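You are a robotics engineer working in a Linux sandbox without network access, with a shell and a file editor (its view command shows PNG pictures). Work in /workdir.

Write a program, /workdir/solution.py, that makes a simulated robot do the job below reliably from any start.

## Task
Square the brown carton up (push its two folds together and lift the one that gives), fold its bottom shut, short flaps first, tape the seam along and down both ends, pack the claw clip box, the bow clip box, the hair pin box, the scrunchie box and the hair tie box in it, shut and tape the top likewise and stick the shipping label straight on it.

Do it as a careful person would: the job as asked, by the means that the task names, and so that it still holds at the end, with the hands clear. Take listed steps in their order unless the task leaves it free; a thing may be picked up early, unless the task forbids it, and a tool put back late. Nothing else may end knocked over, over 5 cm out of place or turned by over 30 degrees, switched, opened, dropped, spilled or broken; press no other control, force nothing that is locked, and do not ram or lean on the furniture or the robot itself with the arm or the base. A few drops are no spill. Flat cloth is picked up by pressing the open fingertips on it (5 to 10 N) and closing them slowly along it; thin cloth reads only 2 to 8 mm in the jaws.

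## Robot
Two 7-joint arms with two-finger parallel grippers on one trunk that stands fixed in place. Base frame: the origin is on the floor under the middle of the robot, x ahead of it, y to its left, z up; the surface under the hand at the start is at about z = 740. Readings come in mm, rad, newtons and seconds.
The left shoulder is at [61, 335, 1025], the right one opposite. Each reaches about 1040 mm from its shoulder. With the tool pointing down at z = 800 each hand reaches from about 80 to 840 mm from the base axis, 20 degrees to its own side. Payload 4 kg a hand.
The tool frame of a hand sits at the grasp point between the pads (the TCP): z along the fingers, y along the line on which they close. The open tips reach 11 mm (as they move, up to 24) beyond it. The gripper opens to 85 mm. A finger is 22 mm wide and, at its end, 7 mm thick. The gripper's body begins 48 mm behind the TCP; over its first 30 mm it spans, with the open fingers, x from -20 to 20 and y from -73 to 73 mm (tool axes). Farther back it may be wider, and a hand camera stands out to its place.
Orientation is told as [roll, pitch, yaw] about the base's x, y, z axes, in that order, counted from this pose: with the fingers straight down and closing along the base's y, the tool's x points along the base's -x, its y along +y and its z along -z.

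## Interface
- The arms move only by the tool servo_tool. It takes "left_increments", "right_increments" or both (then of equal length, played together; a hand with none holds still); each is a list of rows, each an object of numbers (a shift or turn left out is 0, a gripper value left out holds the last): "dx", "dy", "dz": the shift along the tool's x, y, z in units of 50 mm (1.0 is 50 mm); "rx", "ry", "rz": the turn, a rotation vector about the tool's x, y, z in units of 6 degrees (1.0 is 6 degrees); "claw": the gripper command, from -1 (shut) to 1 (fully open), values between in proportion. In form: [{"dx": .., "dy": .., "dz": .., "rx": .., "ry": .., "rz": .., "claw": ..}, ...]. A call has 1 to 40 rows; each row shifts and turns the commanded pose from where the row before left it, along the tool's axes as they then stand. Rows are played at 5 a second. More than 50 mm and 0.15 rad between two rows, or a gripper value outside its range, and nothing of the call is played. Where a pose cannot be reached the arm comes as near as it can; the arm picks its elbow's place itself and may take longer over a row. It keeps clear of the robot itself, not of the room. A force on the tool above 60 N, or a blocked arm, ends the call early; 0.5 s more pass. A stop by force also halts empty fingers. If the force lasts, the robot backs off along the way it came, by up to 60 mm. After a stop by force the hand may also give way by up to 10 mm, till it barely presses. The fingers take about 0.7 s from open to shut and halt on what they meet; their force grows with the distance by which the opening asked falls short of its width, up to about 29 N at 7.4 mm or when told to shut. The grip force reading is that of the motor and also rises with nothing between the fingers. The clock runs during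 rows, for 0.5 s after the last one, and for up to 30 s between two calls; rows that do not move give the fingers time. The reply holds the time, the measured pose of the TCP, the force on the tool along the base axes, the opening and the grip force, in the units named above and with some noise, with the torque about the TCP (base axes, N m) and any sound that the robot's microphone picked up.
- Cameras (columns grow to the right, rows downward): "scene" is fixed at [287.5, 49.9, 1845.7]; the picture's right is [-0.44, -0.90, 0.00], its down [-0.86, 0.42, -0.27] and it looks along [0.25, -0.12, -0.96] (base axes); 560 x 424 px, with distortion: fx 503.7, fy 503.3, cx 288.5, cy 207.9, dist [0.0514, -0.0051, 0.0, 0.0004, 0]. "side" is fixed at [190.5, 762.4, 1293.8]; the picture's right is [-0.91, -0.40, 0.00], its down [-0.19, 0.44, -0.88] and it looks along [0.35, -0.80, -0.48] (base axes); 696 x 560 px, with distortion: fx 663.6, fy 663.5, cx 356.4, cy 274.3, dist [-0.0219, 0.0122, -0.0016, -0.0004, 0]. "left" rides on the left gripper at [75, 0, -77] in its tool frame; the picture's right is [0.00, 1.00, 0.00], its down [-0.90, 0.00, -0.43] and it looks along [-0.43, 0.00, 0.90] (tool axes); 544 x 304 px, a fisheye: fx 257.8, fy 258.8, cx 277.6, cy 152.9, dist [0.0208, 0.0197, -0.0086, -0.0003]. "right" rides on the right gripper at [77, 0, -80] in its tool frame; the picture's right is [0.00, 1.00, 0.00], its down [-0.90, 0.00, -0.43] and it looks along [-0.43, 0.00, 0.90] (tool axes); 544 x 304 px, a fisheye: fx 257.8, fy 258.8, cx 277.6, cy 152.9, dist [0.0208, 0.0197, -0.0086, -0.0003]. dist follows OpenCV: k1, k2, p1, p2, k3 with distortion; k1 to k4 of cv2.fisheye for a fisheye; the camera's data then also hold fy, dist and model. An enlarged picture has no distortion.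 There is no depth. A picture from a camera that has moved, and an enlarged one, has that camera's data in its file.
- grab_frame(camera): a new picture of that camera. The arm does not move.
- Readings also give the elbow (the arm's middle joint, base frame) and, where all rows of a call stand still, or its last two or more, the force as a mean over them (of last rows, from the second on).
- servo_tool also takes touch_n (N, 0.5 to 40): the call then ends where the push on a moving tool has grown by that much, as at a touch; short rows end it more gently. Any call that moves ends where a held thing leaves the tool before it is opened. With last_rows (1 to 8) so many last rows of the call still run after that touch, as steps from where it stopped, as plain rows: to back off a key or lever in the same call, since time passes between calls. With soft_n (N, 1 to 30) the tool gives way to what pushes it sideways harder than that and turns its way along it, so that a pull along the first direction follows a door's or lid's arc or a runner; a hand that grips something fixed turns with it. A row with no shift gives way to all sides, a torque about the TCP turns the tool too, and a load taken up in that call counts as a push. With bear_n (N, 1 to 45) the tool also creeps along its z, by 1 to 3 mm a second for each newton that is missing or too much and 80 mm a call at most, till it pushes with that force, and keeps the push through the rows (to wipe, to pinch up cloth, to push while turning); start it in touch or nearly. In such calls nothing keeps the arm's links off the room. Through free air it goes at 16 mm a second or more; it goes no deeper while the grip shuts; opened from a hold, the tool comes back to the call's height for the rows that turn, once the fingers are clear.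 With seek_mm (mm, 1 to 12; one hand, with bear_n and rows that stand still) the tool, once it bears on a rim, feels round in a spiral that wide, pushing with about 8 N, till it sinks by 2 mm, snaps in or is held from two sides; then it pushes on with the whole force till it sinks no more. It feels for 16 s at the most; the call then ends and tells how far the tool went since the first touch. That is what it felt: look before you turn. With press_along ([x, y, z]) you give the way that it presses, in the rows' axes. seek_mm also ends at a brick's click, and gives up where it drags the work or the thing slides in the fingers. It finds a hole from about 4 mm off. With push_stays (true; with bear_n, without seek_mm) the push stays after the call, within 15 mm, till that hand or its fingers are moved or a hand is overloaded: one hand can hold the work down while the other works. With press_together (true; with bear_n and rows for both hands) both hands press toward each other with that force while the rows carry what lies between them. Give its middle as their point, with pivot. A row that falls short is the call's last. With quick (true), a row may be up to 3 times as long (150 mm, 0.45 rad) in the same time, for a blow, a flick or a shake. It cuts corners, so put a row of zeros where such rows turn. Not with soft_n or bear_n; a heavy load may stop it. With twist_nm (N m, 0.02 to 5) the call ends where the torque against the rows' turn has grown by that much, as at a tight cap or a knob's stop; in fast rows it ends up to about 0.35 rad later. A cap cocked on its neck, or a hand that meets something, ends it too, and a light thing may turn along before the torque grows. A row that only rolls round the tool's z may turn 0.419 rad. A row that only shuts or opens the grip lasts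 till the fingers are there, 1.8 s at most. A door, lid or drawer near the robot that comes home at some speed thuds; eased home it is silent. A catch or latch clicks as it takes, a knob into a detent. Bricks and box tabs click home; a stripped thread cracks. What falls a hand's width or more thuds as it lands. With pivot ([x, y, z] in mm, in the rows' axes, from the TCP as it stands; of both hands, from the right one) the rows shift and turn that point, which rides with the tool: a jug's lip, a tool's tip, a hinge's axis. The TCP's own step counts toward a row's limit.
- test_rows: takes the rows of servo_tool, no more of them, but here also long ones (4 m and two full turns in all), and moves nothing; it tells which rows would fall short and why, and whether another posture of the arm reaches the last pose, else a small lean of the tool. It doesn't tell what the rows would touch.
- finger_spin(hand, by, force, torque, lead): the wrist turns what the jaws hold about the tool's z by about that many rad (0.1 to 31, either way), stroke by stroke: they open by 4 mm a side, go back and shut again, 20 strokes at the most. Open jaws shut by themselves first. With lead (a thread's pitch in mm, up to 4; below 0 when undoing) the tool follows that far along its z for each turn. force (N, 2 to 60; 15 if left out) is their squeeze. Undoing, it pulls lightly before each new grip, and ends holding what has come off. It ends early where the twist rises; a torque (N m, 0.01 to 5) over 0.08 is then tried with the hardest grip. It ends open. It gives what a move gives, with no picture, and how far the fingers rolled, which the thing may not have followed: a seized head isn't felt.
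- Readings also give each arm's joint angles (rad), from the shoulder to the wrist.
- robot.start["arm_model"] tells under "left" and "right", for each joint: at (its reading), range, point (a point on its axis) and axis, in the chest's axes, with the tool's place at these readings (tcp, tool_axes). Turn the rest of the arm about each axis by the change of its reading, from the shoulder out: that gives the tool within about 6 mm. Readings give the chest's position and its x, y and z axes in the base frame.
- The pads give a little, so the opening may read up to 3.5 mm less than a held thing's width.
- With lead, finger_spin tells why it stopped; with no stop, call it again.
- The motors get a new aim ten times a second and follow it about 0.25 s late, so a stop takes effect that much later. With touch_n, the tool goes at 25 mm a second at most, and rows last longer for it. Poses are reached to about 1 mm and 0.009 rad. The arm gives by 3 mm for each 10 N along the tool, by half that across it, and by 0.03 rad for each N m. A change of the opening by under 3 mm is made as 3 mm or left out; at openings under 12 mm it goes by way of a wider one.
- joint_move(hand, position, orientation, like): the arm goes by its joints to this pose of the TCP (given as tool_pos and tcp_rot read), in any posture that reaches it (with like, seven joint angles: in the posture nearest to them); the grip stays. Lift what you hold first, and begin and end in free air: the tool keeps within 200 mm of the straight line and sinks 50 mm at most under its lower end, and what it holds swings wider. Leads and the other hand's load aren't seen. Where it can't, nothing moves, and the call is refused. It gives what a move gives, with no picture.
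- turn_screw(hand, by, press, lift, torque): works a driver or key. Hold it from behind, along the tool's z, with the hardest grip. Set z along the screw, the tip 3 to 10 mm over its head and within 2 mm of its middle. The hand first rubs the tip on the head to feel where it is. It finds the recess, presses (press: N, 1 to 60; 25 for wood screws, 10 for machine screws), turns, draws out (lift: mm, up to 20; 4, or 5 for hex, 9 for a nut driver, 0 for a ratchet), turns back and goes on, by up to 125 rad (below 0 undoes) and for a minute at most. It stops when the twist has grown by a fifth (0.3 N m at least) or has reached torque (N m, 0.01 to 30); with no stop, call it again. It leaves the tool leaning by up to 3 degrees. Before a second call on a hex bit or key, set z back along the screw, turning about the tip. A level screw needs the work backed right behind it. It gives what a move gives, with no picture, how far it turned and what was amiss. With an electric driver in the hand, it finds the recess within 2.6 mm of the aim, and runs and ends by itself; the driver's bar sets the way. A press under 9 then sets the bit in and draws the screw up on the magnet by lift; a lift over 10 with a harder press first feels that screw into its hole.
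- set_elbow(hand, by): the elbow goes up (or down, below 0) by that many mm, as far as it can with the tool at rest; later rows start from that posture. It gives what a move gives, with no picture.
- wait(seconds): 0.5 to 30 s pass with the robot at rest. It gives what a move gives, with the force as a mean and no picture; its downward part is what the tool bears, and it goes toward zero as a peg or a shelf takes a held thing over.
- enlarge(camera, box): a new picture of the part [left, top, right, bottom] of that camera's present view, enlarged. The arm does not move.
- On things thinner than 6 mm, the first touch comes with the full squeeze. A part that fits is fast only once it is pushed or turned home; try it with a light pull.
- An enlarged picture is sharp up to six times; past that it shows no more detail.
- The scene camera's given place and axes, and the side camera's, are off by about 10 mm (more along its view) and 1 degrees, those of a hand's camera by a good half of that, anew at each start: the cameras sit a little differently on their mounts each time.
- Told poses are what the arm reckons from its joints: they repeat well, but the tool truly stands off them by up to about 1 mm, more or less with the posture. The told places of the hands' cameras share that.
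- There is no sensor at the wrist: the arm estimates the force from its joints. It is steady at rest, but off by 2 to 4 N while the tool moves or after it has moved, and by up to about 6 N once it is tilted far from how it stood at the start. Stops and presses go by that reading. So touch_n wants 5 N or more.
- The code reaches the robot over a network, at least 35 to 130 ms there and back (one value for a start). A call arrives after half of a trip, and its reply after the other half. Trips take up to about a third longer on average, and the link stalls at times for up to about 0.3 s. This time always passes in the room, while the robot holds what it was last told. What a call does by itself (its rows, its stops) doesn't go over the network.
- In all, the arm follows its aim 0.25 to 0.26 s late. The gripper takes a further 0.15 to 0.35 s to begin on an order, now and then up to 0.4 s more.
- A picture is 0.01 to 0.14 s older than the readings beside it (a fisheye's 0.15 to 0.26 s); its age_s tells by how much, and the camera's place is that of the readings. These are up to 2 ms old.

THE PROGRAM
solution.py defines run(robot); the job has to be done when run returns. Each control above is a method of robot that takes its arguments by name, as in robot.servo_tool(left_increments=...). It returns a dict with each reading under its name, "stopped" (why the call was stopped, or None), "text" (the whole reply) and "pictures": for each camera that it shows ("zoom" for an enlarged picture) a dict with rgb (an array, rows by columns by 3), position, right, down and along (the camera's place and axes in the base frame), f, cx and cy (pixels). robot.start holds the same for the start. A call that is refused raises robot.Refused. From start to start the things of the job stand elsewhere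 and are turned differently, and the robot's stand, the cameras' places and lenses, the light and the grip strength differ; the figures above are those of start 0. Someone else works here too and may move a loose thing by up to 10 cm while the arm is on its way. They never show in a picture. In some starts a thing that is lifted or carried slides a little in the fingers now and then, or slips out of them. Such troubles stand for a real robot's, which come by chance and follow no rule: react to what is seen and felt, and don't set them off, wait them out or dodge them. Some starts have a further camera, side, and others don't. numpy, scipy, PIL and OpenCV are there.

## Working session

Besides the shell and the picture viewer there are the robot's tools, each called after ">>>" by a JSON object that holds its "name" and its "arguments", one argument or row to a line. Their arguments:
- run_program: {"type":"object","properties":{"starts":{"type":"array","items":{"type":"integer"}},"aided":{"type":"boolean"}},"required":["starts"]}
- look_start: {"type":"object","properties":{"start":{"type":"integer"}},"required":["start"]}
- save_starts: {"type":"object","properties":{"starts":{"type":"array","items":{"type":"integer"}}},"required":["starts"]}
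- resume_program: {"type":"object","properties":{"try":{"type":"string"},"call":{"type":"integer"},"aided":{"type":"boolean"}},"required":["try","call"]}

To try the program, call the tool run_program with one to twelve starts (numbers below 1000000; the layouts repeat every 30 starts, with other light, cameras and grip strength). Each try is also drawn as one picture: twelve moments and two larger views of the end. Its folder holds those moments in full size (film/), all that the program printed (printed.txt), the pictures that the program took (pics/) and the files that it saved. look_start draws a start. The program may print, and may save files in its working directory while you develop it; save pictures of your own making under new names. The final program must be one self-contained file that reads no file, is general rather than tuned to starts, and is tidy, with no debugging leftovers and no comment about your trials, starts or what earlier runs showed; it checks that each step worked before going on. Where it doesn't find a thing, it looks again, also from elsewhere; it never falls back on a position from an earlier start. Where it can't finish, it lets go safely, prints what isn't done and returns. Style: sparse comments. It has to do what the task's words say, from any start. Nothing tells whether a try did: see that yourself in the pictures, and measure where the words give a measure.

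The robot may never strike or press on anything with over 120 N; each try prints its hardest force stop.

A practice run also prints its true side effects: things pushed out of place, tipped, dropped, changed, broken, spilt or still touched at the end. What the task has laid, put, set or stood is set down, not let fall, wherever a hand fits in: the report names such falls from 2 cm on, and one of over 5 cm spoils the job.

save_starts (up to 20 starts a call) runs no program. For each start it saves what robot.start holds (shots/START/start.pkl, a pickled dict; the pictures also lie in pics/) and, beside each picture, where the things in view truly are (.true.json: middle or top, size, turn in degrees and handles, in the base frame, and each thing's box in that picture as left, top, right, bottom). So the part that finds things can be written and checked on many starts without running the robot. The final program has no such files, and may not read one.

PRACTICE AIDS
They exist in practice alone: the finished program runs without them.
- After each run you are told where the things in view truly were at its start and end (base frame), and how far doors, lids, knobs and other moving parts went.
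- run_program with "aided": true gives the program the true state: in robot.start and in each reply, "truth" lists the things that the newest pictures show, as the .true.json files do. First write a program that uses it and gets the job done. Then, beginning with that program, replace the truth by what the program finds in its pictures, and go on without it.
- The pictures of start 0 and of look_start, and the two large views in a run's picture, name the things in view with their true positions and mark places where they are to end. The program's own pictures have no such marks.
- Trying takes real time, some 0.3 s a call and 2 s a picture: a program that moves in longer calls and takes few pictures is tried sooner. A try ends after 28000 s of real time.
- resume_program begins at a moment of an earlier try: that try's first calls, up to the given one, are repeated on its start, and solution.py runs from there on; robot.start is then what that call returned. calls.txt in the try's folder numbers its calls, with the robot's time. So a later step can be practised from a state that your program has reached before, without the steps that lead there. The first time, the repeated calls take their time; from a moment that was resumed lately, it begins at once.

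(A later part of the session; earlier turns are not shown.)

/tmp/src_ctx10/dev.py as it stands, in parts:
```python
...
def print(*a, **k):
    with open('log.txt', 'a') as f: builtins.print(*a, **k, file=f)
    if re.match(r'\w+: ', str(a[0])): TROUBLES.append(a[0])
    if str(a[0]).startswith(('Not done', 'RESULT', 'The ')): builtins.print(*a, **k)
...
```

>>> {"name": "run_program", "arguments": {
  "starts": [78,79,80,81,82,83,84,85,86,87],
  "aided": true
}}

```text
start 78: the program ran to its end; ended at 1604 s after 736 calls; force stops 0; side effects: none; picture: runs/066_start78/film.png
truly, at the start (base frame, mm): brown carton middle [616.0, 81.0, 742.0], turned -127.0 degrees; claw clip box middle [463.0, -416.0, 761.0], turned 88.0 degrees; brown carton inside top [584.0, 105.0, 818.0], turned -127.0 degrees; bow clip box middle [471.0, -318.0, 757.0], turned 83.0 degrees; hair pin box middle [530.0, -424.0, 754.0], turned 84.0 degrees; scrunchie box middle [575.0, -319.0, 761.0], turned 90.0 degrees; hair tie box middle [594.0, -426.0, 758.0], turned 87.0 degrees; shipping label middle [604.0, 439.0, 815.0], turned -98.0 degrees; brown carton left bottom flap middle [571.0, 153.0, 748.0], turned to 0.0 degrees (shut 90.0, open 0.0); brown carton front bottom flap middle [549.0, 132.0, 742.0], turned to 0.0 degrees (shut 90.0, open 0.0); brown carton left wall middle [634.0, 105.0, 748.0], turned to 2.0 degrees (shut 90.0, open 0.0); brown carton back bottom flap middle [458.0, 12.0, 751.0], turned to 0.0 degrees (shut 90.0, open 0.0); brown carton back wall middle [525.0, -38.0, 751.0], turned to 178.0 degrees (shut 90.0, open 0.0); brown carton right bottom flap middle [443.0, -14.0, 744.0], turned to -0.0 degrees (shut 90.0, open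 0.0); brown carton right wall middle [507.0, -63.0, 744.0], turned to 2.0 degrees (shut 90.0, open 0.0); brown carton left top flap middle [698.0, 56.0, 748.0], turned to 0.0 degrees (shut 90.0, open 0.0)
truly, at the end (base frame, mm): brown carton middle [564.0, -83.0, 788.0], turned -137.0 degrees; claw clip box middle [529.0, -51.0, 761.0], turned 134.0 degrees; brown carton inside top [511.0, -28.0, 748.0], turned -137.0 degrees; bow clip box middle [530.0, -51.0, 790.0], turned 134.0 degrees; hair pin box middle [481.0, 1.0, 757.0], turned 44.0 degrees; scrunchie box middle [477.0, 2.0, 784.0], turned 134.0 degrees; hair tie box middle [511.0, -34.0, 817.0], turned -46.0 degrees; shipping label middle [482.0, -5.0, 835.0], turned -46.0 degrees; blue tape gun middle [548.0, 289.0, 769.0], turned 0.0 degrees; white order tray middle [532.0, -372.0, 747.0], turned 86.0 degrees; label feeder middle [638.0, 434.0, 793.0], turned -98.0 degrees; brown carton right top flap middle [458.0, -76.0, 827.0], turned to 93.3 degrees (shut 90.0, open 0.0); brown carton right wall middle [431.0, -103.0, 787.0], turned to 87.5 degrees (shut 90.0, open 0.0); brown carton back top flap middle [480.0, -4.0, 833.0], turned to 90.2 degrees (shut 90.0, open 0.0); brown carton front top flap middle [537.0, -56.0, 833.0], turned to 90.1 degrees (shut 90.0, open 0.0); brown carton left top flap middle [559.0, 16.0, 829.0], turned to 89.9 degrees (shut 90.0, open 0.0)
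truly, parts that move: brown carton left bottom flap turns from 90 (shut) to 0 (open) degrees: 0 at the start, 0 to 152.1 on the way, 89.7 at the end; brown carton front bottom flap turns from 90 (shut) to 0 (open) degrees: 0 at the start, 0 to 90.3 on the way, 89.9 at the end; brown carton left wall turns from 90 (shut) to 0 (open) degrees: 2 at the start, 2 to 90.9 on the way, 87.5 at the end; brown carton back bottom flap turns from 90 (shut) to 0 (open) degrees: 0 at the start, 0 to 90.4 on the way, 89.9 at the end; brown carton back wall turns from 90 (shut) to 0 (open) degrees: 178 at the start, 48.1 to 178 on the way, 92.5 at the end; brown carton right bottom flap turns from 90 (shut) to 0 (open) degrees: -0 at the start, -0 to 150.9 on the way, 89.7 at the end; brown carton right wall turns from 90 (shut) to 0 (open) degrees: 2 at the start, 2 to 131.9 on the way, 87.5 at the end; brown carton left top flap turns from 90 (shut) to 0 (open) degrees: 0 at the start, 0 to 147.9 on the way, 89.9 at the end
RESULT 2226 s real, 2 troubles: square_up: no room beside the folds; turn_to: stopped (right hand): the arm was blocked; the commanded pose

start 79: the program ran to its end; ended at 1528 s after 735 calls; force stops 0; side effects: none; picture: runs/066_start79/film.png
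truly, at the start (base frame, mm): brown carton middle [600.0, -1.0, 742.0], turned -74.0 degrees; claw clip box middle [652.0, -525.0, 761.0], turned -171.0 degrees; brown carton inside top [562.0, -12.0, 818.0], turned -74.0 degrees; bow clip box middle [555.0, -535.0, 757.0], turned -176.0 degrees; hair pin box middle [647.0, -457.0, 754.0], turned -175.0 degrees; scrunchie box middle [535.0, -433.0, 761.0], turned -169.0 degrees; hair tie box middle [637.0, -394.0, 758.0], turned -172.0 degrees; shipping label middle [606.0, 362.0, 815.0], turned -84.0 degrees; brown carton left wall middle [592.0, 28.0, 748.0], turned to 2.0 degrees (shut 90.0, open 0.0); brown carton left bottom flap middle [515.0, 6.0, 748.0], turned to 0.0 degrees (shut 90.0, open 0.0); brown carton left top flap middle [669.0, 50.0, 748.0], turned to 0.0 degrees (shut 90.0, open 0.0); brown carton front bottom flap middle [520.0, -24.0, 742.0], turned to 0.0 degrees (shut 90.0, open 0.0); brown carton front top flap middle [681.0, 22.0, 742.0], turned to 0.0 degrees (shut 90.0, open 0.0); blue tape gun middle [577.0, 221.0, 769.0], turned 1.0 degrees; white order tray middle [596.0, -465.0, 747.0], turned -173.0 degrees; brown carton back wall middle [641.0, -145.0, 751.0], turned to 178.0 degrees (shut 90.0, open 0.0)
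truly, at the end (base frame, mm): brown carton middle [565.0, -147.0, 787.0], turned -127.0 degrees; claw clip box middle [523.0, -119.0, 761.0], turned -37.0 degrees; brown carton inside top [503.0, -101.0, 748.0], turned -127.0 degrees; bow clip box middle [525.0, -120.0, 791.0], turned -36.0 degrees; hair pin box middle [472.0, -80.0, 757.0], turned 53.0 degrees; scrunchie box middle [466.0, -75.0, 784.0], turned -127.0 degrees; hair tie box middle [505.0, -105.0, 817.0], turned -37.0 degrees; shipping label middle [470.0, -83.0, 835.0], turned -36.0 degrees; brown carton right top flap middle [461.0, -157.0, 829.0], turned to 89.7 degrees (shut 90.0, open 0.0); brown carton right wall middle [438.0, -188.0, 787.0], turned to 88.8 degrees (shut 90.0, open 0.0); blue tape gun middle [570.0, 222.0, 769.0], turned 1.0 degrees; brown carton front top flap middle [534.0, -124.0, 834.0], turned to 89.4 degrees (shut 90.0, open 0.0); label feeder middle [640.0, 366.0, 793.0], turned -84.0 degrees; white order tray middle [596.0, -465.0, 747.0], turned -173.0 degrees; brown carton back top flap middle [470.0, -80.0, 833.0], turned to 89.4 degrees (shut 90.0, open 0.0); brown carton right bottom flap middle [461.0, -157.0, 745.0], turned to 89.7 degrees (shut 90.0, open 0.0)
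truly, parts that move: brown carton left wall turns from 90 (shut) to 0 (open) degrees: 2 at the start, 2 to 90.4 on the way, 88.8 at the end; brown carton left bottom flap turns from 90 (shut) to 0 (open) degrees: 0 at the start, 0 to 143.2 on the way, 89.7 at the end; brown carton left top flap turns from 90 (shut) to 0 (open) degrees: 0 at the start, 0 to 157.2 on the way, 95.4 at the end; brown carton front bottom flap turns from 90 (shut) to 0 (open) degrees: 0 at the start, 0 to 90.3 on the way, 90 at the end; brown carton front top flap turns from 90 (shut) to 0 (open) degrees: 0 at the start, -51.8 to 89.4 on the way, 89.4 at the end; brown carton back wall turns from 90 (shut) to 0 (open) degrees: 178 at the start, 47.7 to 178 on the way, 91.2 at the end; brown carton back bottom flap turns from 90 (shut) to 0 (open) degrees: 0 at the start, 0 to 90.1 on the way, 90 at the end; brown carton right bottom flap turns from 90 (shut) to 0 (open) degrees: -0 at the start, -0 to 158.3 on the way, 89.7 at the end
RESULT 2064 s real, 0 troubles:

start 80: the program ran to its end; ended at 2018 s after 1149 calls; force stops 0; side effects: none; picture: runs/066_start80/film.png
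truly, at the start (base frame, mm): brown carton middle [600.0, -110.0, 742.0], turned -93.0 degrees; claw clip box middle [552.0, -574.0, 761.0], turned 111.0 degrees; brown carton inside top [561.0, -108.0, 818.0], turned -93.0 degrees; bow clip box middle [522.0, -480.0, 757.0], turned 106.0 degrees; hair pin box middle [618.0, -556.0, 754.0], turned 107.0 degrees; scrunchie box middle [619.0, -441.0, 761.0], turned 113.0 degrees; hair tie box middle [678.0, -533.0, 758.0], turned 110.0 degrees; shipping label middle [632.0, 325.0, 815.0], turned -64.0 degrees; brown carton left bottom flap middle [522.0, -77.0, 748.0], turned to 0.0 degrees (shut 90.0, open 0.0); brown carton front bottom flap middle [516.0, -106.0, 742.0], turned to 0.0 degrees (shut 90.0, open 0.0); white order tray middle [599.0, -507.0, 747.0], turned 109.0 degrees; brown carton left wall middle [602.0, -80.0, 748.0], turned to 2.0 degrees (shut 90.0, open 0.0); brown carton back bottom flap middle [510.0, -256.0, 751.0], turned to 0.0 degrees (shut 90.0, open 0.0); brown carton right bottom flap middle [512.0, -286.0, 744.0], turned to -0.0 degrees (shut 90.0, open 0.0); brown carton left top flap middle [681.0, -84.0, 748.0], turned to 0.0 degrees (shut 90.0, open 0.0); brown carton back wall middle [593.0, -260.0, 751.0], turned to 178.0 degrees (shut 90.0, open 0.0)
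truly, at the end (base frame, mm): brown carton middle [580.0, -145.0, 788.0], turned -129.0 degrees; claw clip box middle [541.0, -117.0, 761.0], turned 141.0 degrees; brown carton inside top [520.0, -97.0, 748.0], turned -129.0 degrees; bow clip box middle [542.0, -117.0, 791.0], turned 141.0 degrees; hair pin box middle [489.0, -73.0, 756.0], turned 52.0 degrees; scrunchie box middle [487.0, -72.0, 782.0], turned 141.0 degrees; hair tie box middle [522.0, -101.0, 817.0], turned 141.0 degrees; shipping label middle [488.0, -80.0, 835.0], turned -40.0 degrees; brown carton right top flap middle [474.0, -152.0, 829.0], turned to 89.8 degrees (shut 90.0, open 0.0); brown carton right wall middle [451.0, -183.0, 787.0], turned to 87.6 degrees (shut 90.0, open 0.0); brown carton front top flap middle [550.0, -121.0, 833.0], turned to 90.0 degrees (shut 90.0, open 0.0); label feeder middle [663.0, 340.0, 793.0], turned -64.0 degrees; white order tray middle [599.0, -507.0, 747.0], turned 109.0 degrees; blue tape gun middle [619.0, 180.0, 769.0], turned 0.0 degrees; brown carton back top flap middle [486.0, -78.0, 833.0], turned to 90.1 degrees (shut 90.0, open 0.0); brown carton right bottom flap middle [474.0, -152.0, 746.0], turned to 89.7 degrees (shut 90.0, open 0.0)
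truly, parts that move: brown carton left bottom flap turns from 90 (shut) to 0 (open) degrees: 0 at the start, 0 to 151.4 on the way, 89.7 at the end; brown carton front bottom flap turns from 90 (shut) to 0 (open) degrees: 0 at the start, 0 to 90.1 on the way, 89.9 at the end; brown carton left wall turns from 90 (shut) to 0 (open) degrees: 2 at the start, 2 to 91.2 on the way, 87.6 at the end; brown carton back bottom flap turns from 90 (shut) to 0 (open) degrees: 0 at the start, 0 to 90.4 on the way, 89.9 at the end; brown carton right bottom flap turns from 90 (shut) to 0 (open) degrees: -0 at the start, -0 to 151.6 on the way, 89.7 at the end; brown carton left top flap turns from 90 (shut) to 0 (open) degrees: 0 at the start, 0 to 153.2 on the way, 92.7 at the end; brown carton back wall turns from 90 (shut) to 0 (open) degrees: 178 at the start, 47.6 to 178 on the way, 92.4 at the end; brown carton front top flap turns from 90 (shut) to 0 (open) degrees: 0 at the start, -58.9 to 90.1 on the way, 90 at the end
RESULT 2728 s real, 5 troubles: tape_seam: the left arm has no clear way; tape_seam: the left arm has no clear way; tape_seam: the carton is not where it was; tape_seam: the carton is not where it was

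start 81: the program ran to its end; ended at 1610 s after 749 calls; force stops 0; side effects: none; picture: runs/066_start81/film.png
truly, at the start (base frame, mm): brown carton middle [444.0, -20.0, 742.0], turned -58.0 degrees; claw clip box middle [395.0, -479.0, 761.0], turned 140.0 degrees; brown carton inside top [411.0, -42.0, 818.0], turned -58.0 degrees; bow clip box middle [324.0, -412.0, 757.0], turned 135.0 degrees; hair pin box middle [444.0, -432.0, 754.0], turned 136.0 degrees; scrunchie box middle [389.0, -331.0, 761.0], turned 142.0 degrees; hair tie box middle [485.0, -383.0, 758.0], turned 139.0 degrees; shipping label middle [451.0, 472.0, 815.0], turned -84.0 degrees; white order tray middle [404.0, -398.0, 747.0], turned 138.0 degrees; carton leaflet middle [742.0, 70.0, 873.0], turned -82.0 degrees; brown carton left top flap middle [496.0, 48.0, 748.0], turned to 0.0 degrees (shut 90.0, open 0.0); brown carton front top flap middle [515.0, 24.0, 742.0], turned to 0.0 degrees (shut 90.0, open 0.0); brown carton left wall middle [428.0, 5.0, 748.0], turned to 2.0 degrees (shut 90.0, open 0.0); brown carton back top flap middle [595.0, -102.0, 751.0], turned to 0.0 degrees (shut 90.0, open 0.0); brown carton right bottom flap middle [473.0, -215.0, 744.0], turned to -0.0 degrees (shut 90.0, open 0.0); brown carton back wall middle [524.0, -147.0, 751.0], turned to 178.0 degrees (shut 90.0, open 0.0)
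truly, at the end (base frame, mm): brown carton middle [561.0, -84.0, 788.0], turned -124.0 degrees; claw clip box middle [521.0, -57.0, 761.0], turned 146.0 degrees; brown carton inside top [497.0, -41.0, 748.0], turned -124.0 degrees; bow clip box middle [523.0, -59.0, 790.0], turned 145.0 degrees; hair pin box middle [467.0, -19.0, 757.0], turned 55.0 degrees; scrunchie box middle [463.0, -16.0, 784.0], turned 145.0 degrees; hair tie box middle [505.0, -47.0, 817.0], turned 146.0 degrees; shipping label middle [464.0, -26.0, 835.0], turned -34.0 degrees; blue tape gun middle [386.0, 313.0, 769.0], turned -10.0 degrees; label feeder middle [484.0, 475.0, 793.0], turned -84.0 degrees; white order tray middle [404.0, -398.0, 747.0], turned 138.0 degrees; brown carton right top flap middle [458.0, -98.0, 827.0], turned to 93.0 degrees (shut 90.0, open 0.0); brown carton right wall middle [437.0, -130.0, 787.0], turned to 89.2 degrees (shut 90.0, open 0.0); brown carton front top flap middle [529.0, -63.0, 833.0], turned to 90.0 degrees (shut 90.0, open 0.0); brown carton left top flap middle [536.0, 15.0, 828.0], turned to 92.0 degrees (shut 90.0, open 0.0); brown carton left wall middle [557.0, 47.0, 787.0], turned to 89.2 degrees (shut 90.0, open 0.0)
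truly, parts that move: brown carton left top flap turns from 90 (shut) to 0 (open) degrees: 0 at the start, 0 to 151.7 on the way, 92 at the end; brown carton front top flap turns from 90 (shut) to 0 (open) degrees: 0 at the start, -52.8 to 90.3 on the way, 90 at the end; brown carton left wall turns from 90 (shut) to 0 (open) degrees: 2 at the start, 2 to 90.8 on the way, 89.2 at the end; brown carton back top flap turns from 90 (shut) to 0 (open) degrees: 0 at the start, -60.3 to 90.5 on the way, 90.1 at the end; brown carton right bottom flap turns from 90 (shut) to 0 (open) degrees: -0 at the start, -0 to 141.6 on the way, 89.8 at the end; brown carton back wall turns from 90 (shut) to 0 (open) degrees: 178 at the start, 47.6 to 178 on the way, 90.8 at the end; brown carton left bottom flap turns from 90 (shut) to 0 (open) degrees: 0 at the start, 0 to 158.6 on the way, 89.7 at the end; brown carton back bottom flap turns from 90 (shut) to 0 (open) degrees: 0 at the start, 0 to 90.3 on the way, 90 at the end
RESULT 2202 s real, 1 troubles: survey: stopped in row 12 (right hand): the arm was blocked (upper arm

start 82: the program ran to its end; ended at 1967 s after 952 calls; force stops 0; side effects: none; picture: runs/066_start82/film.png
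truly, at the start (base frame, mm): claw clip box middle [409.0, -442.0, 761.0], turned 86.0 degrees; brown carton inside top [483.0, -24.0, 818.0], turned -88.0 degrees; bow clip box middle [421.0, -345.0, 757.0], turned 81.0 degrees; hair pin box middle [476.0, -453.0, 754.0], turned 82.0 degrees; scrunchie box middle [525.0, -349.0, 761.0], turned 88.0 degrees; hair tie box middle [540.0, -457.0, 758.0], turned 85.0 degrees; shipping label middle [577.0, 378.0, 815.0], turned -125.0 degrees; white order tray middle [480.0, -401.0, 747.0], turned 84.0 degrees; blue tape gun middle [515.0, 177.0, 769.0], turned -1.0 degrees; brown carton left bottom flap middle [442.0, 5.0, 748.0], turned to 0.0 degrees (shut 90.0, open 0.0); brown carton left wall middle [522.0, 8.0, 748.0], turned to 2.0 degrees (shut 90.0, open 0.0); brown carton right bottom flap middle [449.0, -205.0, 744.0], turned to -0.0 degrees (shut 90.0, open 0.0); brown carton front bottom flap middle [439.0, -25.0, 742.0], turned to 0.0 degrees (shut 90.0, open 0.0); brown carton right wall middle [529.0, -203.0, 744.0], turned to 2.0 degrees (shut 90.0, open 0.0); brown carton back bottom flap middle [444.0, -175.0, 751.0], turned to 0.0 degrees (shut 90.0, open 0.0); brown carton left top flap middle [602.0, 10.0, 748.0], turned to 0.0 degrees (shut 90.0, open 0.0)
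truly, at the end (base frame, mm): brown carton middle [582.0, -175.0, 787.0], turned -134.0 degrees; claw clip box middle [548.0, -146.0, 761.0], turned 136.0 degrees; brown carton inside top [526.0, -122.0, 748.0], turned -134.0 degrees; bow clip box middle [546.0, -144.0, 791.0], turned 135.0 degrees; hair pin box middle [502.0, -100.0, 757.0], turned -135.0 degrees; scrunchie box middle [498.0, -97.0, 784.0], turned 46.0 degrees; hair tie box middle [551.0, -150.0, 817.0], turned 136.0 degrees; shipping label middle [577.0, 378.0, 815.0], turned -125.0 degrees; brown carton right top flap middle [477.0, -172.0, 828.0], turned to 91.7 degrees (shut 90.0, open 0.0); brown carton front top flap middle [604.0, -197.0, 855.0], turned to -54.2 degrees (shut 90.0, open 0.0); white order tray middle [480.0, -401.0, 747.0], turned 84.0 degrees; brown carton right wall middle [451.0, -200.0, 788.0], turned to 88.4 degrees (shut 90.0, open 0.0); label feeder middle [605.0, 359.0, 793.0], turned -125.0 degrees; blue tape gun middle [515.0, 198.0, 769.0], turned -11.0 degrees; brown carton back top flap middle [460.0, -62.0, 870.0], turned to -18.5 degrees (shut 90.0, open 0.0); brown carton right bottom flap middle [476.0, -171.0, 746.0], turned to 89.7 degrees (shut 90.0, open 0.0)
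truly, parts that move: brown carton left bottom flap turns from 90 (shut) to 0 (open) degrees: 0 at the start, 0 to 142.7 on the way, 89.7 at the end; brown carton left wall turns from 90 (shut) to 0 (open) degrees: 2 at the start, 2 to 91.5 on the way, 88.4 at the end; brown carton right bottom flap turns from 90 (shut) to 0 (open) degrees: -0 at the start, -0 to 158 on the way, 89.7 at the end; brown carton front bottom flap turns from 90 (shut) to 0 (open) degrees: 0 at the start, 0 to 90.3 on the way, 89.9 at the end; brown carton right wall turns from 90 (shut) to 0 (open) degrees: 2 at the start, 2 to 132 on the way, 88.4 at the end; brown carton back bottom flap turns from 90 (shut) to 0 (open) degrees: 0 at the start, 0 to 90.3 on the way, 89.9 at the end; brown carton left top flap turns from 90 (shut) to 0 (open) degrees: 0 at the start, 0 to 150.9 on the way, 90.8 at the end; brown carton front top flap turns from 90 (shut) to 0 (open) degrees: 0 at the start, -96.5 to 1.4 on the way, -54.2 at the end
Not done: fold the long top flaps, tape the top, stick the label on, clear the hands
RESULT 2491 s real, 10 troubles: square_up: a finger met something beside the fold; square_up: a finger met something beside the fold; square_up: a finger met something beside the fold; fold_long_flaps: a long flap does not stay folded

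start 83: the program ran to its end; ended at 1555 s after 750 calls; force stops 0; side effects: none; picture: runs/066_start83/film.png
truly, at the start (base frame, mm): brown carton middle [500.0, -21.0, 742.0], turned -98.0 degrees; claw clip box middle [611.0, -551.0, 761.0], turned -174.0 degrees; brown carton inside top [461.0, -16.0, 818.0], turned -98.0 degrees; bow clip box middle [513.0, -557.0, 757.0], turned -179.0 degrees; hair pin box middle [610.0, -483.0, 754.0], turned -178.0 degrees; scrunchie box middle [500.0, -453.0, 761.0], turned -172.0 degrees; hair tie box middle [604.0, -420.0, 758.0], turned -175.0 degrees; shipping label middle [552.0, 383.0, 815.0], turned -122.0 degrees; brown carton left bottom flap middle [425.0, 19.0, 748.0], turned to 0.0 degrees (shut 90.0, open 0.0); brown carton left wall middle [504.0, 9.0, 748.0], turned to 2.0 degrees (shut 90.0, open 0.0); brown carton front bottom flap middle [417.0, -10.0, 742.0], turned to 0.0 degrees (shut 90.0, open 0.0); blue tape gun middle [531.0, 182.0, 769.0], turned -3.0 degrees; brown carton left top flap middle [584.0, -2.0, 748.0], turned to 0.0 degrees (shut 90.0, open 0.0); brown carton front top flap middle [583.0, -32.0, 742.0], turned to 0.0 degrees (shut 90.0, open 0.0); brown carton back bottom flap middle [397.0, -159.0, 751.0], turned to 0.0 degrees (shut 90.0, open 0.0); brown carton back wall middle [480.0, -170.0, 751.0], turned to 178.0 degrees (shut 90.0, open 0.0)
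truly, at the end (base frame, mm): brown carton middle [548.0, -171.0, 788.0], turned -121.0 degrees; claw clip box middle [505.0, -147.0, 761.0], turned -31.0 degrees; brown carton inside top [482.0, -131.0, 748.0], turned -121.0 degrees; bow clip box middle [508.0, -148.0, 790.0], turned -31.0 degrees; hair pin box middle [446.0, -112.0, 757.0], turned 59.0 degrees; scrunchie box middle [444.0, -110.0, 784.0], turned -121.0 degrees; hair tie box middle [486.0, -136.0, 817.0], turned -31.0 degrees; shipping label middle [447.0, -118.0, 835.0], turned -30.0 degrees; brown carton right top flap middle [445.0, -191.0, 828.0], turned to 91.5 degrees (shut 90.0, open 0.0); brown carton right wall middle [426.0, -224.0, 787.0], turned to 88.8 degrees (shut 90.0, open 0.0); label feeder middle [581.0, 365.0, 793.0], turned -122.0 degrees; brown carton front top flap middle [515.0, -151.0, 833.0], turned to 90.2 degrees (shut 90.0, open 0.0); blue tape gun middle [524.0, 178.0, 769.0], turned -2.0 degrees; white order tray middle [560.0, -485.0, 747.0], turned -176.0 degrees; brown carton back top flap middle [447.0, -114.0, 833.0], turned to 90.3 degrees (shut 90.0, open 0.0); brown carton left top flap middle [517.0, -74.0, 828.0], turned to 92.2 degrees (shut 90.0, open 0.0)
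truly, parts that move: brown carton left bottom flap turns from 90 (shut) to 0 (open) degrees: 0 at the start, 0 to 158.5 on the way, 89.7 at the end; brown carton left wall turns from 90 (shut) to 0 (open) degrees: 2 at the start, 2 to 90.6 on the way, 88.8 at the end; brown carton front bottom flap turns from 90 (shut) to 0 (open) degrees: 0 at the start, 0 to 90.2 on the way, 89.9 at the end; brown carton left top flap turns from 90 (shut) to 0 (open) degrees: 0 at the start, 0 to 152.1 on the way, 92.2 at the end; brown carton front top flap turns from 90 (shut) to 0 (open) degrees: 0 at the start, -58.1 to 90.4 on the way, 90.2 at the end; brown carton back bottom flap turns from 90 (shut) to 0 (open) degrees: 0 at the start, 0 to 90.3 on the way, 89.9 at the end; brown carton back wall turns from 90 (shut) to 0 (open) degrees: 178 at the start, 47.8 to 178 on the way, 91.2 at the end; brown carton right wall turns from 90 (shut) to 0 (open) degrees: 2 at the start, 2 to 132.2 on the way, 88.8 at the end
RESULT 2122 s real, 2 troubles: pack: stopped in row 15 (right hand): the arm was blocked (upper arm o; pack: the hair tie box is not where it was

start 84: the program ran to its end; ended at 1529 s after 752 calls; force stops 0; side effects: none; picture: runs/066_start84/film.png
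truly, at the start (base frame, mm): brown carton middle [476.0, 91.0, 742.0], turned -109.0 degrees; claw clip box middle [589.0, -376.0, 761.0], turned -166.0 degrees; brown carton inside top [438.0, 104.0, 818.0], turned -109.0 degrees; bow clip box middle [493.0, -395.0, 757.0], turned -171.0 degrees; hair pin box middle [579.0, -309.0, 754.0], turned -170.0 degrees; scrunchie box middle [465.0, -295.0, 761.0], turned -164.0 degrees; hair tie box middle [563.0, -247.0, 758.0], turned -167.0 degrees; shipping label middle [541.0, 519.0, 815.0], turned -108.0 degrees; brown carton left wall middle [486.0, 120.0, 748.0], turned to 2.0 degrees (shut 90.0, open 0.0); brown carton left bottom flap middle [410.0, 146.0, 748.0], turned to 0.0 degrees (shut 90.0, open 0.0); brown carton left top flap middle [561.0, 93.0, 748.0], turned to 0.0 degrees (shut 90.0, open 0.0); blue tape gun middle [538.0, 341.0, 769.0], turned -2.0 degrees; brown carton front bottom flap middle [397.0, 119.0, 742.0], turned to 0.0 degrees (shut 90.0, open 0.0); brown carton front top flap middle [555.0, 63.0, 742.0], turned to 0.0 degrees (shut 90.0, open 0.0); carton leaflet middle [816.0, 149.0, 873.0], turned -88.0 degrees; brown carton back wall middle [426.0, -50.0, 751.0], turned to 178.0 degrees (shut 90.0, open 0.0)
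truly, at the end (base frame, mm): brown carton middle [551.0, -33.0, 787.0], turned -136.0 degrees; claw clip box middle [518.0, -2.0, 760.0], turned -47.0 degrees; brown carton inside top [498.0, 23.0, 748.0], turned -136.0 degrees; bow clip box middle [519.0, -3.0, 790.0], turned -46.0 degrees; hair pin box middle [474.0, 45.0, 757.0], turned 43.0 degrees; scrunchie box middle [470.0, 50.0, 784.0], turned -137.0 degrees; hair tie box middle [500.0, 13.0, 817.0], turned -46.0 degrees; shipping label middle [470.0, 44.0, 835.0], turned -46.0 degrees; brown carton back top flap middle [468.0, 47.0, 833.0], turned to 89.9 degrees (shut 90.0, open 0.0); brown carton left top flap middle [547.0, 68.0, 828.0], turned to 92.4 degrees (shut 90.0, open 0.0); brown carton front top flap middle [525.0, -5.0, 833.0], turned to 90.0 degrees (shut 90.0, open 0.0); brown carton right top flap middle [446.0, -25.0, 828.0], turned to 92.5 degrees (shut 90.0, open 0.0); brown carton back wall middle [442.0, 75.0, 787.0], turned to 92.0 degrees (shut 90.0, open 0.0); brown carton left wall middle [574.0, 95.0, 787.0], turned to 88.0 degrees (shut 90.0, open 0.0); brown carton back bottom flap middle [468.0, 47.0, 742.0], turned to 90.0 degrees (shut 90.0, open 0.0); brown carton left bottom flap middle [547.0, 68.0, 745.0], turned to 89.7 degrees (shut 90.0, open 0.0)
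truly, parts that move: brown carton left wall turns from 90 (shut) to 0 (open) degrees: 2 at the start, 2 to 91.6 on the way, 88 at the end; brown carton left bottom flap turns from 90 (shut) to 0 (open) degrees: 0 at the start, 0 to 143.7 on the way, 89.7 at the end; brown carton left top flap turns from 90 (shut) to 0 (open) degrees: 0 at the start, 0 to 152.6 on the way, 92.4 at the end; brown carton front bottom flap turns from 90 (shut) to 0 (open) degrees: 0 at the start, 0 to 90.2 on the way, 90 at the end; brown carton front top flap turns from 90 (shut) to 0 (open) degrees: 0 at the start, -61.3 to 90.1 on the way, 90 at the end; brown carton back wall turns from 90 (shut) to 0 (open) degrees: 178 at the start, 48.1 to 178 on the way, 92 at the end; brown carton back bottom flap turns from 90 (shut) to 0 (open) degrees: 0 at the start, 0 to 90.4 on the way, 90 at the end; brown carton back top flap turns from 90 (shut) to 0 (open) degrees: 0 at the start, -46.6 to 90 on the way, 89.9 at the end
Not done: stick the label on, clear the hands
RESULT 2143 s real, 14 troubles: stick_label: left hand out of reach, approached as far as the arm can:; stick_label: left hand out of reach, approached as far as the arm can:; stick_label: left hand out of reach, approached as far as the arm can:; stick_label: left hand out of reach, approached as far as the arm can:

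start 85: the program ran to its end; ended at 406 s after 202 calls; force stops 0; side effects: none; picture: runs/066_start85/film.png
truly, at the start (base frame, mm): brown carton middle [538.0, -64.0, 742.0], turned -62.0 degrees; claw clip box middle [738.0, -459.0, 761.0], turned -73.0 degrees; brown carton inside top [503.0, -82.0, 818.0], turned -62.0 degrees; bow clip box middle [761.0, -554.0, 757.0], turned -78.0 degrees; hair pin box middle [671.0, -472.0, 754.0], turned -77.0 degrees; scrunchie box middle [662.0, -586.0, 761.0], turned -71.0 degrees; hair tie box middle [610.0, -490.0, 758.0], turned -74.0 degrees; shipping label middle [575.0, 288.0, 815.0], turned -102.0 degrees; brown carton left bottom flap middle [453.0, -74.0, 748.0], turned to 0.0 degrees (shut 90.0, open 0.0); brown carton left wall middle [524.0, -37.0, 748.0], turned to 2.0 degrees (shut 90.0, open 0.0); brown carton front bottom flap middle [464.0, -103.0, 742.0], turned to 0.0 degrees (shut 90.0, open 0.0); blue tape gun middle [567.0, 136.0, 769.0], turned 0.0 degrees; brown carton left top flap middle [594.0, 0.0, 748.0], turned to 0.0 degrees (shut 90.0, open 0.0); brown carton back bottom flap middle [534.0, -235.0, 751.0], turned to 0.0 degrees (shut 90.0, open 0.0); white order tray middle [687.0, -522.0, 747.0], turned -75.0 degrees; brown carton front top flap middle [612.0, -24.0, 742.0], turned to 0.0 degrees (shut 90.0, open 0.0)
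truly, at the end (base frame, mm): brown carton middle [508.0, -124.0, 742.0], turned -77.0 degrees; claw clip box middle [738.0, -459.0, 761.0], turned -73.0 degrees; brown carton inside top [470.0, -133.0, 818.0], turned -77.0 degrees; bow clip box middle [761.0, -554.0, 757.0], turned -78.0 degrees; hair pin box middle [671.0, -472.0, 754.0], turned -77.0 degrees; scrunchie box middle [662.0, -586.0, 761.0], turned -71.0 degrees; hair tie box middle [610.0, -490.0, 758.0], turned -74.0 degrees; shipping label middle [575.0, 288.0, 815.0], turned -102.0 degrees; brown carton back bottom flap middle [455.0, -263.0, 831.0], turned to -0.0 degrees (shut 90.0, open 0.0); brown carton back wall middle [536.0, -244.0, 831.0], turned to 145.1 degrees (shut 90.0, open 0.0); brown carton right bottom flap middle [468.0, -306.0, 785.0], turned to -0.0 degrees (shut 90.0, open 0.0); brown carton right wall middle [546.0, -288.0, 785.0], turned to 34.9 degrees (shut 90.0, open 0.0); brown carton back top flap middle [618.0, -225.0, 831.0], turned to -0.0 degrees (shut 90.0, open 0.0); label feeder middle [608.0, 281.0, 793.0], turned -102.0 degrees; brown carton right top flap middle [624.0, -270.0, 785.0], turned to -0.0 degrees (shut 90.0, open 0.0); blue tape gun middle [567.0, 136.0, 769.0], turned 0.0 degrees
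truly, parts that move: brown carton left bottom flap turns from 90 (shut) to 0 (open) degrees: 0 at the start, 0 to 0 on the way, -0 at the end; brown carton left wall turns from 90 (shut) to 0 (open) degrees: 2 at the start, 2 to 57.5 on the way, 34.9 at the end; brown carton front bottom flap turns from 90 (shut) to 0 (open) degrees: 0 at the start, 0 to 0.1 on the way, 0.1 at the end; brown carton left top flap turns from 90 (shut) to 0 (open) degrees: 0 at the start, 0 to 0 on the way, -0 at the end; brown carton back bottom flap turns from 90 (shut) to 0 (open) degrees: 0 at the start, 0 to 0 on the way, -0 at the end; brown carton front top flap turns from 90 (shut) to 0 (open) degrees: 0 at the start, 0 to 0.1 on the way, 0.1 at the end; brown carton back wall turns from 90 (shut) to 0 (open) degrees: 178 at the start, 122.5 to 178 on the way, 145.1 at the end; brown carton back top flap turns from 90 (shut) to 0 (open) degrees: 0 at the start, 0 to 0 on the way, -0 at the end
Not done: square the carton up, turn it bottom up, fold the short bottom flaps, fold the long bottom flaps, tape the bottom, stand it upright, spread the top flaps, pack the claw clip box, pack the bow clip box, pack the hair pin box, pack the scrunchie box, pack the hair tie box, fold the short top flaps, fold the long top flaps, tape the top, stick the label on, clear the hands
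RESULT 396 s real, 7 troubles: square_up: left hand out of reach, approached as far as the arm can: r; square_up: left hand out of reach, approached as far as the arm can: r; square_up: left hand out of reach, approached as far as the arm can: r; square_up: left hand out of reach, approached as far as the arm can: r

start 86: the program ran to its end; ended at 1612 s after 792 calls; force stops 0; side effects: none; picture: runs/066_start86/film.png
truly, at the start (base frame, mm): brown carton middle [562.0, -38.0, 742.0], turned -87.0 degrees; claw clip box middle [415.0, -523.0, 761.0], turned 56.0 degrees; brown carton inside top [522.0, -41.0, 818.0], turned -87.0 degrees; bow clip box middle [474.0, -444.0, 757.0], turned 51.0 degrees; hair pin box middle [468.0, -565.0, 754.0], turned 52.0 degrees; scrunchie box middle [562.0, -500.0, 761.0], turned 58.0 degrees; hair tie box middle [522.0, -601.0, 758.0], turned 55.0 degrees; shipping label middle [607.0, 346.0, 815.0], turned -74.0 degrees; white order tray middle [497.0, -522.0, 747.0], turned 54.0 degrees; brown carton left bottom flap middle [480.0, -13.0, 748.0], turned to 0.0 degrees (shut 90.0, open 0.0); brown carton front bottom flap middle [478.0, -43.0, 742.0], turned to 0.0 degrees (shut 90.0, open 0.0); brown carton left wall middle [560.0, -8.0, 748.0], turned to 2.0 degrees (shut 90.0, open 0.0); brown carton back bottom flap middle [487.0, -193.0, 751.0], turned to 0.0 degrees (shut 90.0, open 0.0); brown carton right bottom flap middle [493.0, -223.0, 744.0], turned to -0.0 degrees (shut 90.0, open 0.0); blue tape gun middle [524.0, 205.0, 769.0], turned 1.0 degrees; brown carton back wall middle [571.0, -188.0, 751.0], turned to 178.0 degrees (shut 90.0, open 0.0)
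truly, at the end (base frame, mm): brown carton middle [560.0, -163.0, 788.0], turned -123.0 degrees; claw clip box middle [516.0, -138.0, 761.0], turned 147.0 degrees; brown carton inside top [496.0, -120.0, 748.0], turned -123.0 degrees; bow clip box middle [518.0, -140.0, 791.0], turned 147.0 degrees; hair pin box middle [458.0, -101.0, 757.0], turned 56.0 degrees; scrunchie box middle [456.0, -98.0, 784.0], turned 56.0 degrees; hair tie box middle [497.0, -126.0, 818.0], turned 147.0 degrees; shipping label middle [464.0, -105.0, 836.0], turned -33.0 degrees; brown carton right top flap middle [456.0, -179.0, 829.0], turned to 90.4 degrees (shut 90.0, open 0.0); brown carton right wall middle [436.0, -211.0, 787.0], turned to 88.5 degrees (shut 90.0, open 0.0); blue tape gun middle [518.0, 206.0, 769.0], turned 2.0 degrees; brown carton front top flap middle [528.0, -142.0, 834.0], turned to 88.8 degrees (shut 90.0, open 0.0); white order tray middle [497.0, -522.0, 747.0], turned 54.0 degrees; label feeder middle [639.0, 355.0, 793.0], turned -74.0 degrees; brown carton back top flap middle [461.0, -102.0, 834.0], turned to 88.6 degrees (shut 90.0, open 0.0)
truly, parts that move: brown carton left bottom flap turns from 90 (shut) to 0 (open) degrees: 0 at the start, 0 to 158.2 on the way, 89.7 at the end; brown carton front bottom flap turns from 90 (shut) to 0 (open) degrees: 0 at the start, 0 to 90.3 on the way, 90 at the end; brown carton left wall turns from 90 (shut) to 0 (open) degrees: 2 at the start, 2 to 90.2 on the way, 88.5 at the end; brown carton back bottom flap turns from 90 (shut) to 0 (open) degrees: 0 at the start, 0 to 90.3 on the way, 90 at the end; brown carton right bottom flap turns from 90 (shut) to 0 (open) degrees: -0 at the start, -0 to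 144 on the way, 89.7 at the end; brown carton back wall turns from 90 (shut) to 0 (open) degrees: 178 at the start, 48.5 to 178 on the way, 91.5 at the end; brown carton left top flap turns from 90 (shut) to 0 (open) degrees: 0 at the start, 0 to 156.9 on the way, 95.2 at the end; brown carton right wall turns from 90 (shut) to 0 (open) degrees: 2 at the start, 2 to 131.5 on the way, 88.5 at the end
RESULT 2202 s real, 1 troubles: tape_seam: left hand out of reach, approached as far as the arm can: r

start 87: the program ran to its end; ended at 1648 s after 748 calls; force stops 0; side effects: none; picture: runs/066_start87/film.png
truly, at the start (base frame, mm): brown carton middle [395.0, -72.0, 742.0], turned -80.0 degrees; claw clip box middle [360.0, -456.0, 761.0], turned 13.0 degrees; brown carton inside top [355.0, -79.0, 818.0], turned -80.0 degrees; bow clip box middle [456.0, -439.0, 757.0], turned 8.0 degrees; hair pin box middle [369.0, -523.0, 754.0], turned 9.0 degrees; scrunchie box middle [482.0, -540.0, 761.0], turned 15.0 degrees; hair tie box middle [383.0, -586.0, 758.0], turned 12.0 degrees; shipping label middle [436.0, 317.0, 815.0], turned -117.0 degrees; brown carton left wall middle [390.0, -43.0, 748.0], turned to 2.0 degrees (shut 90.0, open 0.0); white order tray middle [419.0, -511.0, 747.0], turned 11.0 degrees; brown carton left bottom flap middle [311.0, -56.0, 748.0], turned to 0.0 degrees (shut 90.0, open 0.0); brown carton left top flap middle [468.0, -29.0, 748.0], turned to 0.0 degrees (shut 90.0, open 0.0); brown carton front bottom flap middle [312.0, -86.0, 742.0], turned to 0.0 degrees (shut 90.0, open 0.0); brown carton front top flap middle [477.0, -59.0, 742.0], turned to 0.0 degrees (shut 90.0, open 0.0); blue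 tape gun middle [417.0, 138.0, 769.0], turned -3.0 degrees; brown carton right bottom flap middle [345.0, -263.0, 744.0], turned to -0.0 degrees (shut 90.0, open 0.0)
truly, at the end (base frame, mm): brown carton middle [532.0, -195.0, 787.0], turned -120.0 degrees; claw clip box middle [492.0, -172.0, 760.0], turned 150.0 degrees; brown carton inside top [465.0, -157.0, 748.0], turned -120.0 degrees; bow clip box middle [495.0, -174.0, 790.0], turned 150.0 degrees; hair pin box middle [434.0, -142.0, 757.0], turned -119.0 degrees; scrunchie box middle [428.0, -137.0, 784.0], turned 61.0 degrees; hair tie box middle [472.0, -164.0, 817.0], turned 151.0 degrees; shipping label middle [433.0, -149.0, 835.0], turned -30.0 degrees; label feeder middle [466.0, 302.0, 793.0], turned -117.0 degrees; brown carton right top flap middle [429.0, -218.0, 827.0], turned to 94.1 degrees (shut 90.0, open 0.0); brown carton right wall middle [411.0, -251.0, 787.0], turned to 88.6 degrees (shut 90.0, open 0.0); brown carton front top flap middle [498.0, -176.0, 833.0], turned to 90.1 degrees (shut 90.0, open 0.0); brown carton back top flap middle [430.0, -141.0, 833.0], turned to 90.2 degrees (shut 90.0, open 0.0); white order tray middle [419.0, -511.0, 747.0], turned 11.0 degrees; blue tape gun middle [417.0, 139.0, 769.0], turned -2.0 degrees; brown carton right bottom flap middle [429.0, -218.0, 746.0], turned to 89.7 degrees (shut 90.0, open 0.0)
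truly, parts that move: brown carton left wall turns from 90 (shut) to 0 (open) degrees: 2 at the start, 2 to 90.7 on the way, 88.6 at the end; brown carton left bottom flap turns from 90 (shut) to 0 (open) degrees: 0 at the start, 0 to 150.3 on the way, 89.7 at the end; brown carton left top flap turns from 90 (shut) to 0 (open) degrees: 0 at the start, 0 to 150.9 on the way, 91.4 at the end; brown carton front bottom flap turns from 90 (shut) to 0 (open) degrees: 0 at the start, 0 to 90.4 on the way, 89.9 at the end; brown carton front top flap turns from 90 (shut) to 0 (open) degrees: 0 at the start, -57.3 to 90.2 on the way, 90.1 at the end; brown carton right bottom flap turns from 90 (shut) to 0 (open) degrees: -0 at the start, -0 to 152.5 on the way, 89.7 at the end; brown carton back wall turns from 90 (shut) to 0 (open) degrees: 178 at the start, 47.3 to 178 on the way, 91.4 at the end; brown carton back bottom flap turns from 90 (shut) to 0 (open) degrees: 0 at the start, 0 to 90.4 on the way, 89.9 at the end
RESULT 2103 s real, 1 troubles: survey: the gun is not plainly seen
```

```bash
cd /workdir && cat > tmp/tr.py <<'EOF'
import sys, glob, re
B = int(sys.argv[2]) if len(sys.argv) > 2 else 2; N = int(sys.argv[3]) if len(sys.argv) > 3 else 4
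for f in sorted(glob.glob('runs/%s*/log.txt' % sys.argv[1])):
    L = [l.rstrip() for l in open(f) if 'REFUSED' not in l and 'set_elbow' not in l and not l.startswith('      go')]; step = ''; n = 0; seen = set()
    for i, l in enumerate(L):
        if l.startswith('#'): step = l.split()[0]
        if re.match(r'\w+: ', l) or l.startswith('The '):
            key = re.sub(r'[\d.]+', '', l)+step
            if key in seen or n >= N: continue
            seen.add(key); n += 1; print('==', f.split('/')[1], step, 'x%d' % sum(re.sub(r'[\d.]+', '', k) == re.sub(r'[\d.]+', '', l) for k in L))
            for k in L[max(0, i-B):i]: print('     ', k.strip()[:150])
            print('  ', l.replace('approached as far as the arm can', '').replace('; the commanded pose is now the measured one', '')[:190])
EOF
python3 tmp/tr.py 066 2
```

```text
== 066_start78 #1 x1
      push_folds t=197 l[0,-2,4] r[-2,-2,0] bw=178 lw=2 | c[502,40,742] y-96 t0
      square_up t=197 l[0,-2,4] r[-2,-2,0] bw=178 lw=2 | c[502,40,742] y-96 t0
   square_up: no room beside the folds
== 066_start78 #2 x1
      OTHER POSTURE right [-0.8  0.7 -0.8  1.7  2.  -1.1 -1.6] [-1.   0.4 -1.3  1.5  0.4  1.6 -0.3]
      STOP stopped (right hand): the arm was blocked; the commanded pose is now the measure t=383 [-0.5, -3.0, 3.7] [-0.4, 0.9, -1.6]
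   turn_to: stopped (right hand): the arm was blocked
== 066_start80 #5 x2
      take_gun t=488 l[1,2,-5] r[-1,0,-1] bbf=51 fbf=50 lbf=92 lw=87 | c[467,-38,861] y-131 t90
      run_tape t=499 l[2,0,-2] r[0,0,0] bbf=51 bw=93 fbf=50 lw=87 rbf=92 | c[467,-38,861] y-131 t90
   tape_seam: the left arm has no clear way
== 066_start80 #15 x3
      hold_seam t=1395 l[0,1,-3] r[-1,0,0] btf=46 bw=92 ftf=46 lbf=90 ltf=93 lw=88 rtf=89 | c[571,-109,787] y-117 t90
      run_tape t=1395 l[0,1,-3] r[-1,0,0] btf=46 bw=92 ftf=46 lbf=90 ltf=93 lw=88 rtf=89 | c[571,-109,787] y-117 t90
   tape_seam: the carton is not where it was
== 066_start81 #0 x1
      STOP stopped in row 12 (right hand): the arm was blocked (upper arm on something outs t=81 [-2.1, 0.4, 0.9] [-0.7, 5.2, 0.6]
      survey t=81 l[-2,0,1] r[-1,5,1] bw=178 lw=2 | c[444,-20,742] y-58 t0
   survey: stopped in row 12 (right hand): the arm was blocked (upper arm on something outside)
== 066_start82 #1 x3
      push_folds t=152 l[-2,-1,0] r[0,0,0] bw=178 lw=2 rw=2 | c[471,17,742] y-91 t0
      square_up t=152 l[-2,-1,0] r[0,0,0] bw=178 lw=2 rw=2 | c[471,17,742] y-91 t0
   square_up: a finger met something beside the fold
== 066_start82 #14 x7
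      see_carton @102+2 roll 270 [513,-110] yaw -131 shear 88 flaps [29,18,-42,-17] err [-1,1] 0.8 true 88 [91,92,-40,-18] [93,93]
      fold_long_flaps t=1321 l[-1,-1,0] r[1,0,0] btf=-18 bw=92 ftf=-40 ltf=91 lw=88 rbf=90 rtf=92 rw=88 | c[572,-160,787] y-132 t90
   fold_long_flaps: a long flap does not stay folded
== 066_start83 #12 x1
      STOP stopped in row 15 (right hand): the arm was blocked (upper arm on something outs t=1040 [-0.1, -2.0, 1.0] [-1.4, 0.1, -1.8]
      pack t=1040 l[0,-2,1] r[-1,0,-2] fbf=90 ftf=-30 ltf=1 rbf=90 rw=89 | c[523,-153,787] y-120 t90
   pack: stopped in row 15 (right hand): the arm was blocked (upper arm on something outside)
== 066_start83 #12 x1
      confirm hair tie box [-100,-11,0] 0.98
      pack t=1070 l[0,-1,2] r[0,-1,-1] fbf=90 ftf=-30 rbf=90 rw=89 | c[523,-153,787] y-120 t90
   pack: the hair tie box is not where it was
== 066_start84 #16 x7
      see_pinch @110 moved [5,0,0] 0.4 err [4,1,6] -1.1 tilt 35 [97]
      stick_label t=1486 l[-2,0,-2] r[0,0,6] bbf=90 btf=90 bw=92 fbf=90 ftf=90 lbf=90 ltf=92 lw=88 | c[551,-33,787] y-136 t90
   stick_label: left hand out of reach, : row 8 (row 8: the arm would meet the other arm; short by 19.0 mm and 0.14 rad)
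== 066_start84 #17 x7
      stick_label: left hand out of reach, approached as far as the arm can: row 1 (row 1: the arm would meet the other arm; short by 19.0 mm and 0.14 rad)
      #17 clear the hands t=1512
   let_go: left hand out of reach, : row 1 (row 1: the arm would meet the other arm; short by 19.0 mm and 0.14 rad)
== 066_start85 #1 x7
      set_creases t=186 l[-2,0,-2] r[2,1,-1] bw=145 lw=35 rw=35 | c[508,-124,742] y-77 t0
      square_up t=186 l[-2,0,-2] r[2,1,-1] bw=145 lw=35 rw=35 | c[508,-124,742] y-77 t0
   square_up: left hand out of reach, : row 12 (row 12: the arm would meet the other arm; short by 8.0 mm and 0.122 rad)
== 066_start86 #5 x1
      see_grip @42 44.4 [-191.2   30.     4.2] gap 22.1 true 43.7 191.0 3.4 []
      run_tape t=543 l[1,-1,4] r[-1,1,16] bbf=90 bw=92 fbf=90 lbf=96 lw=88 rbf=90 rw=88 | c[431,-89,861] y-123 t90
   tape_seam: left hand out of reach, : row 24 (row 24: joint 3, 5 at its end (1 is at the shoulder); short by 6.0 mm and 0.017 rad)
== 066_start87 #0 x1
      #0 find the things t=0
      survey t=81 l[0,1,0] r[2,0,1] bw=178 lw=2 | c[395,-72,742] y-80 t0
   survey: the gun is not plainly seen
```

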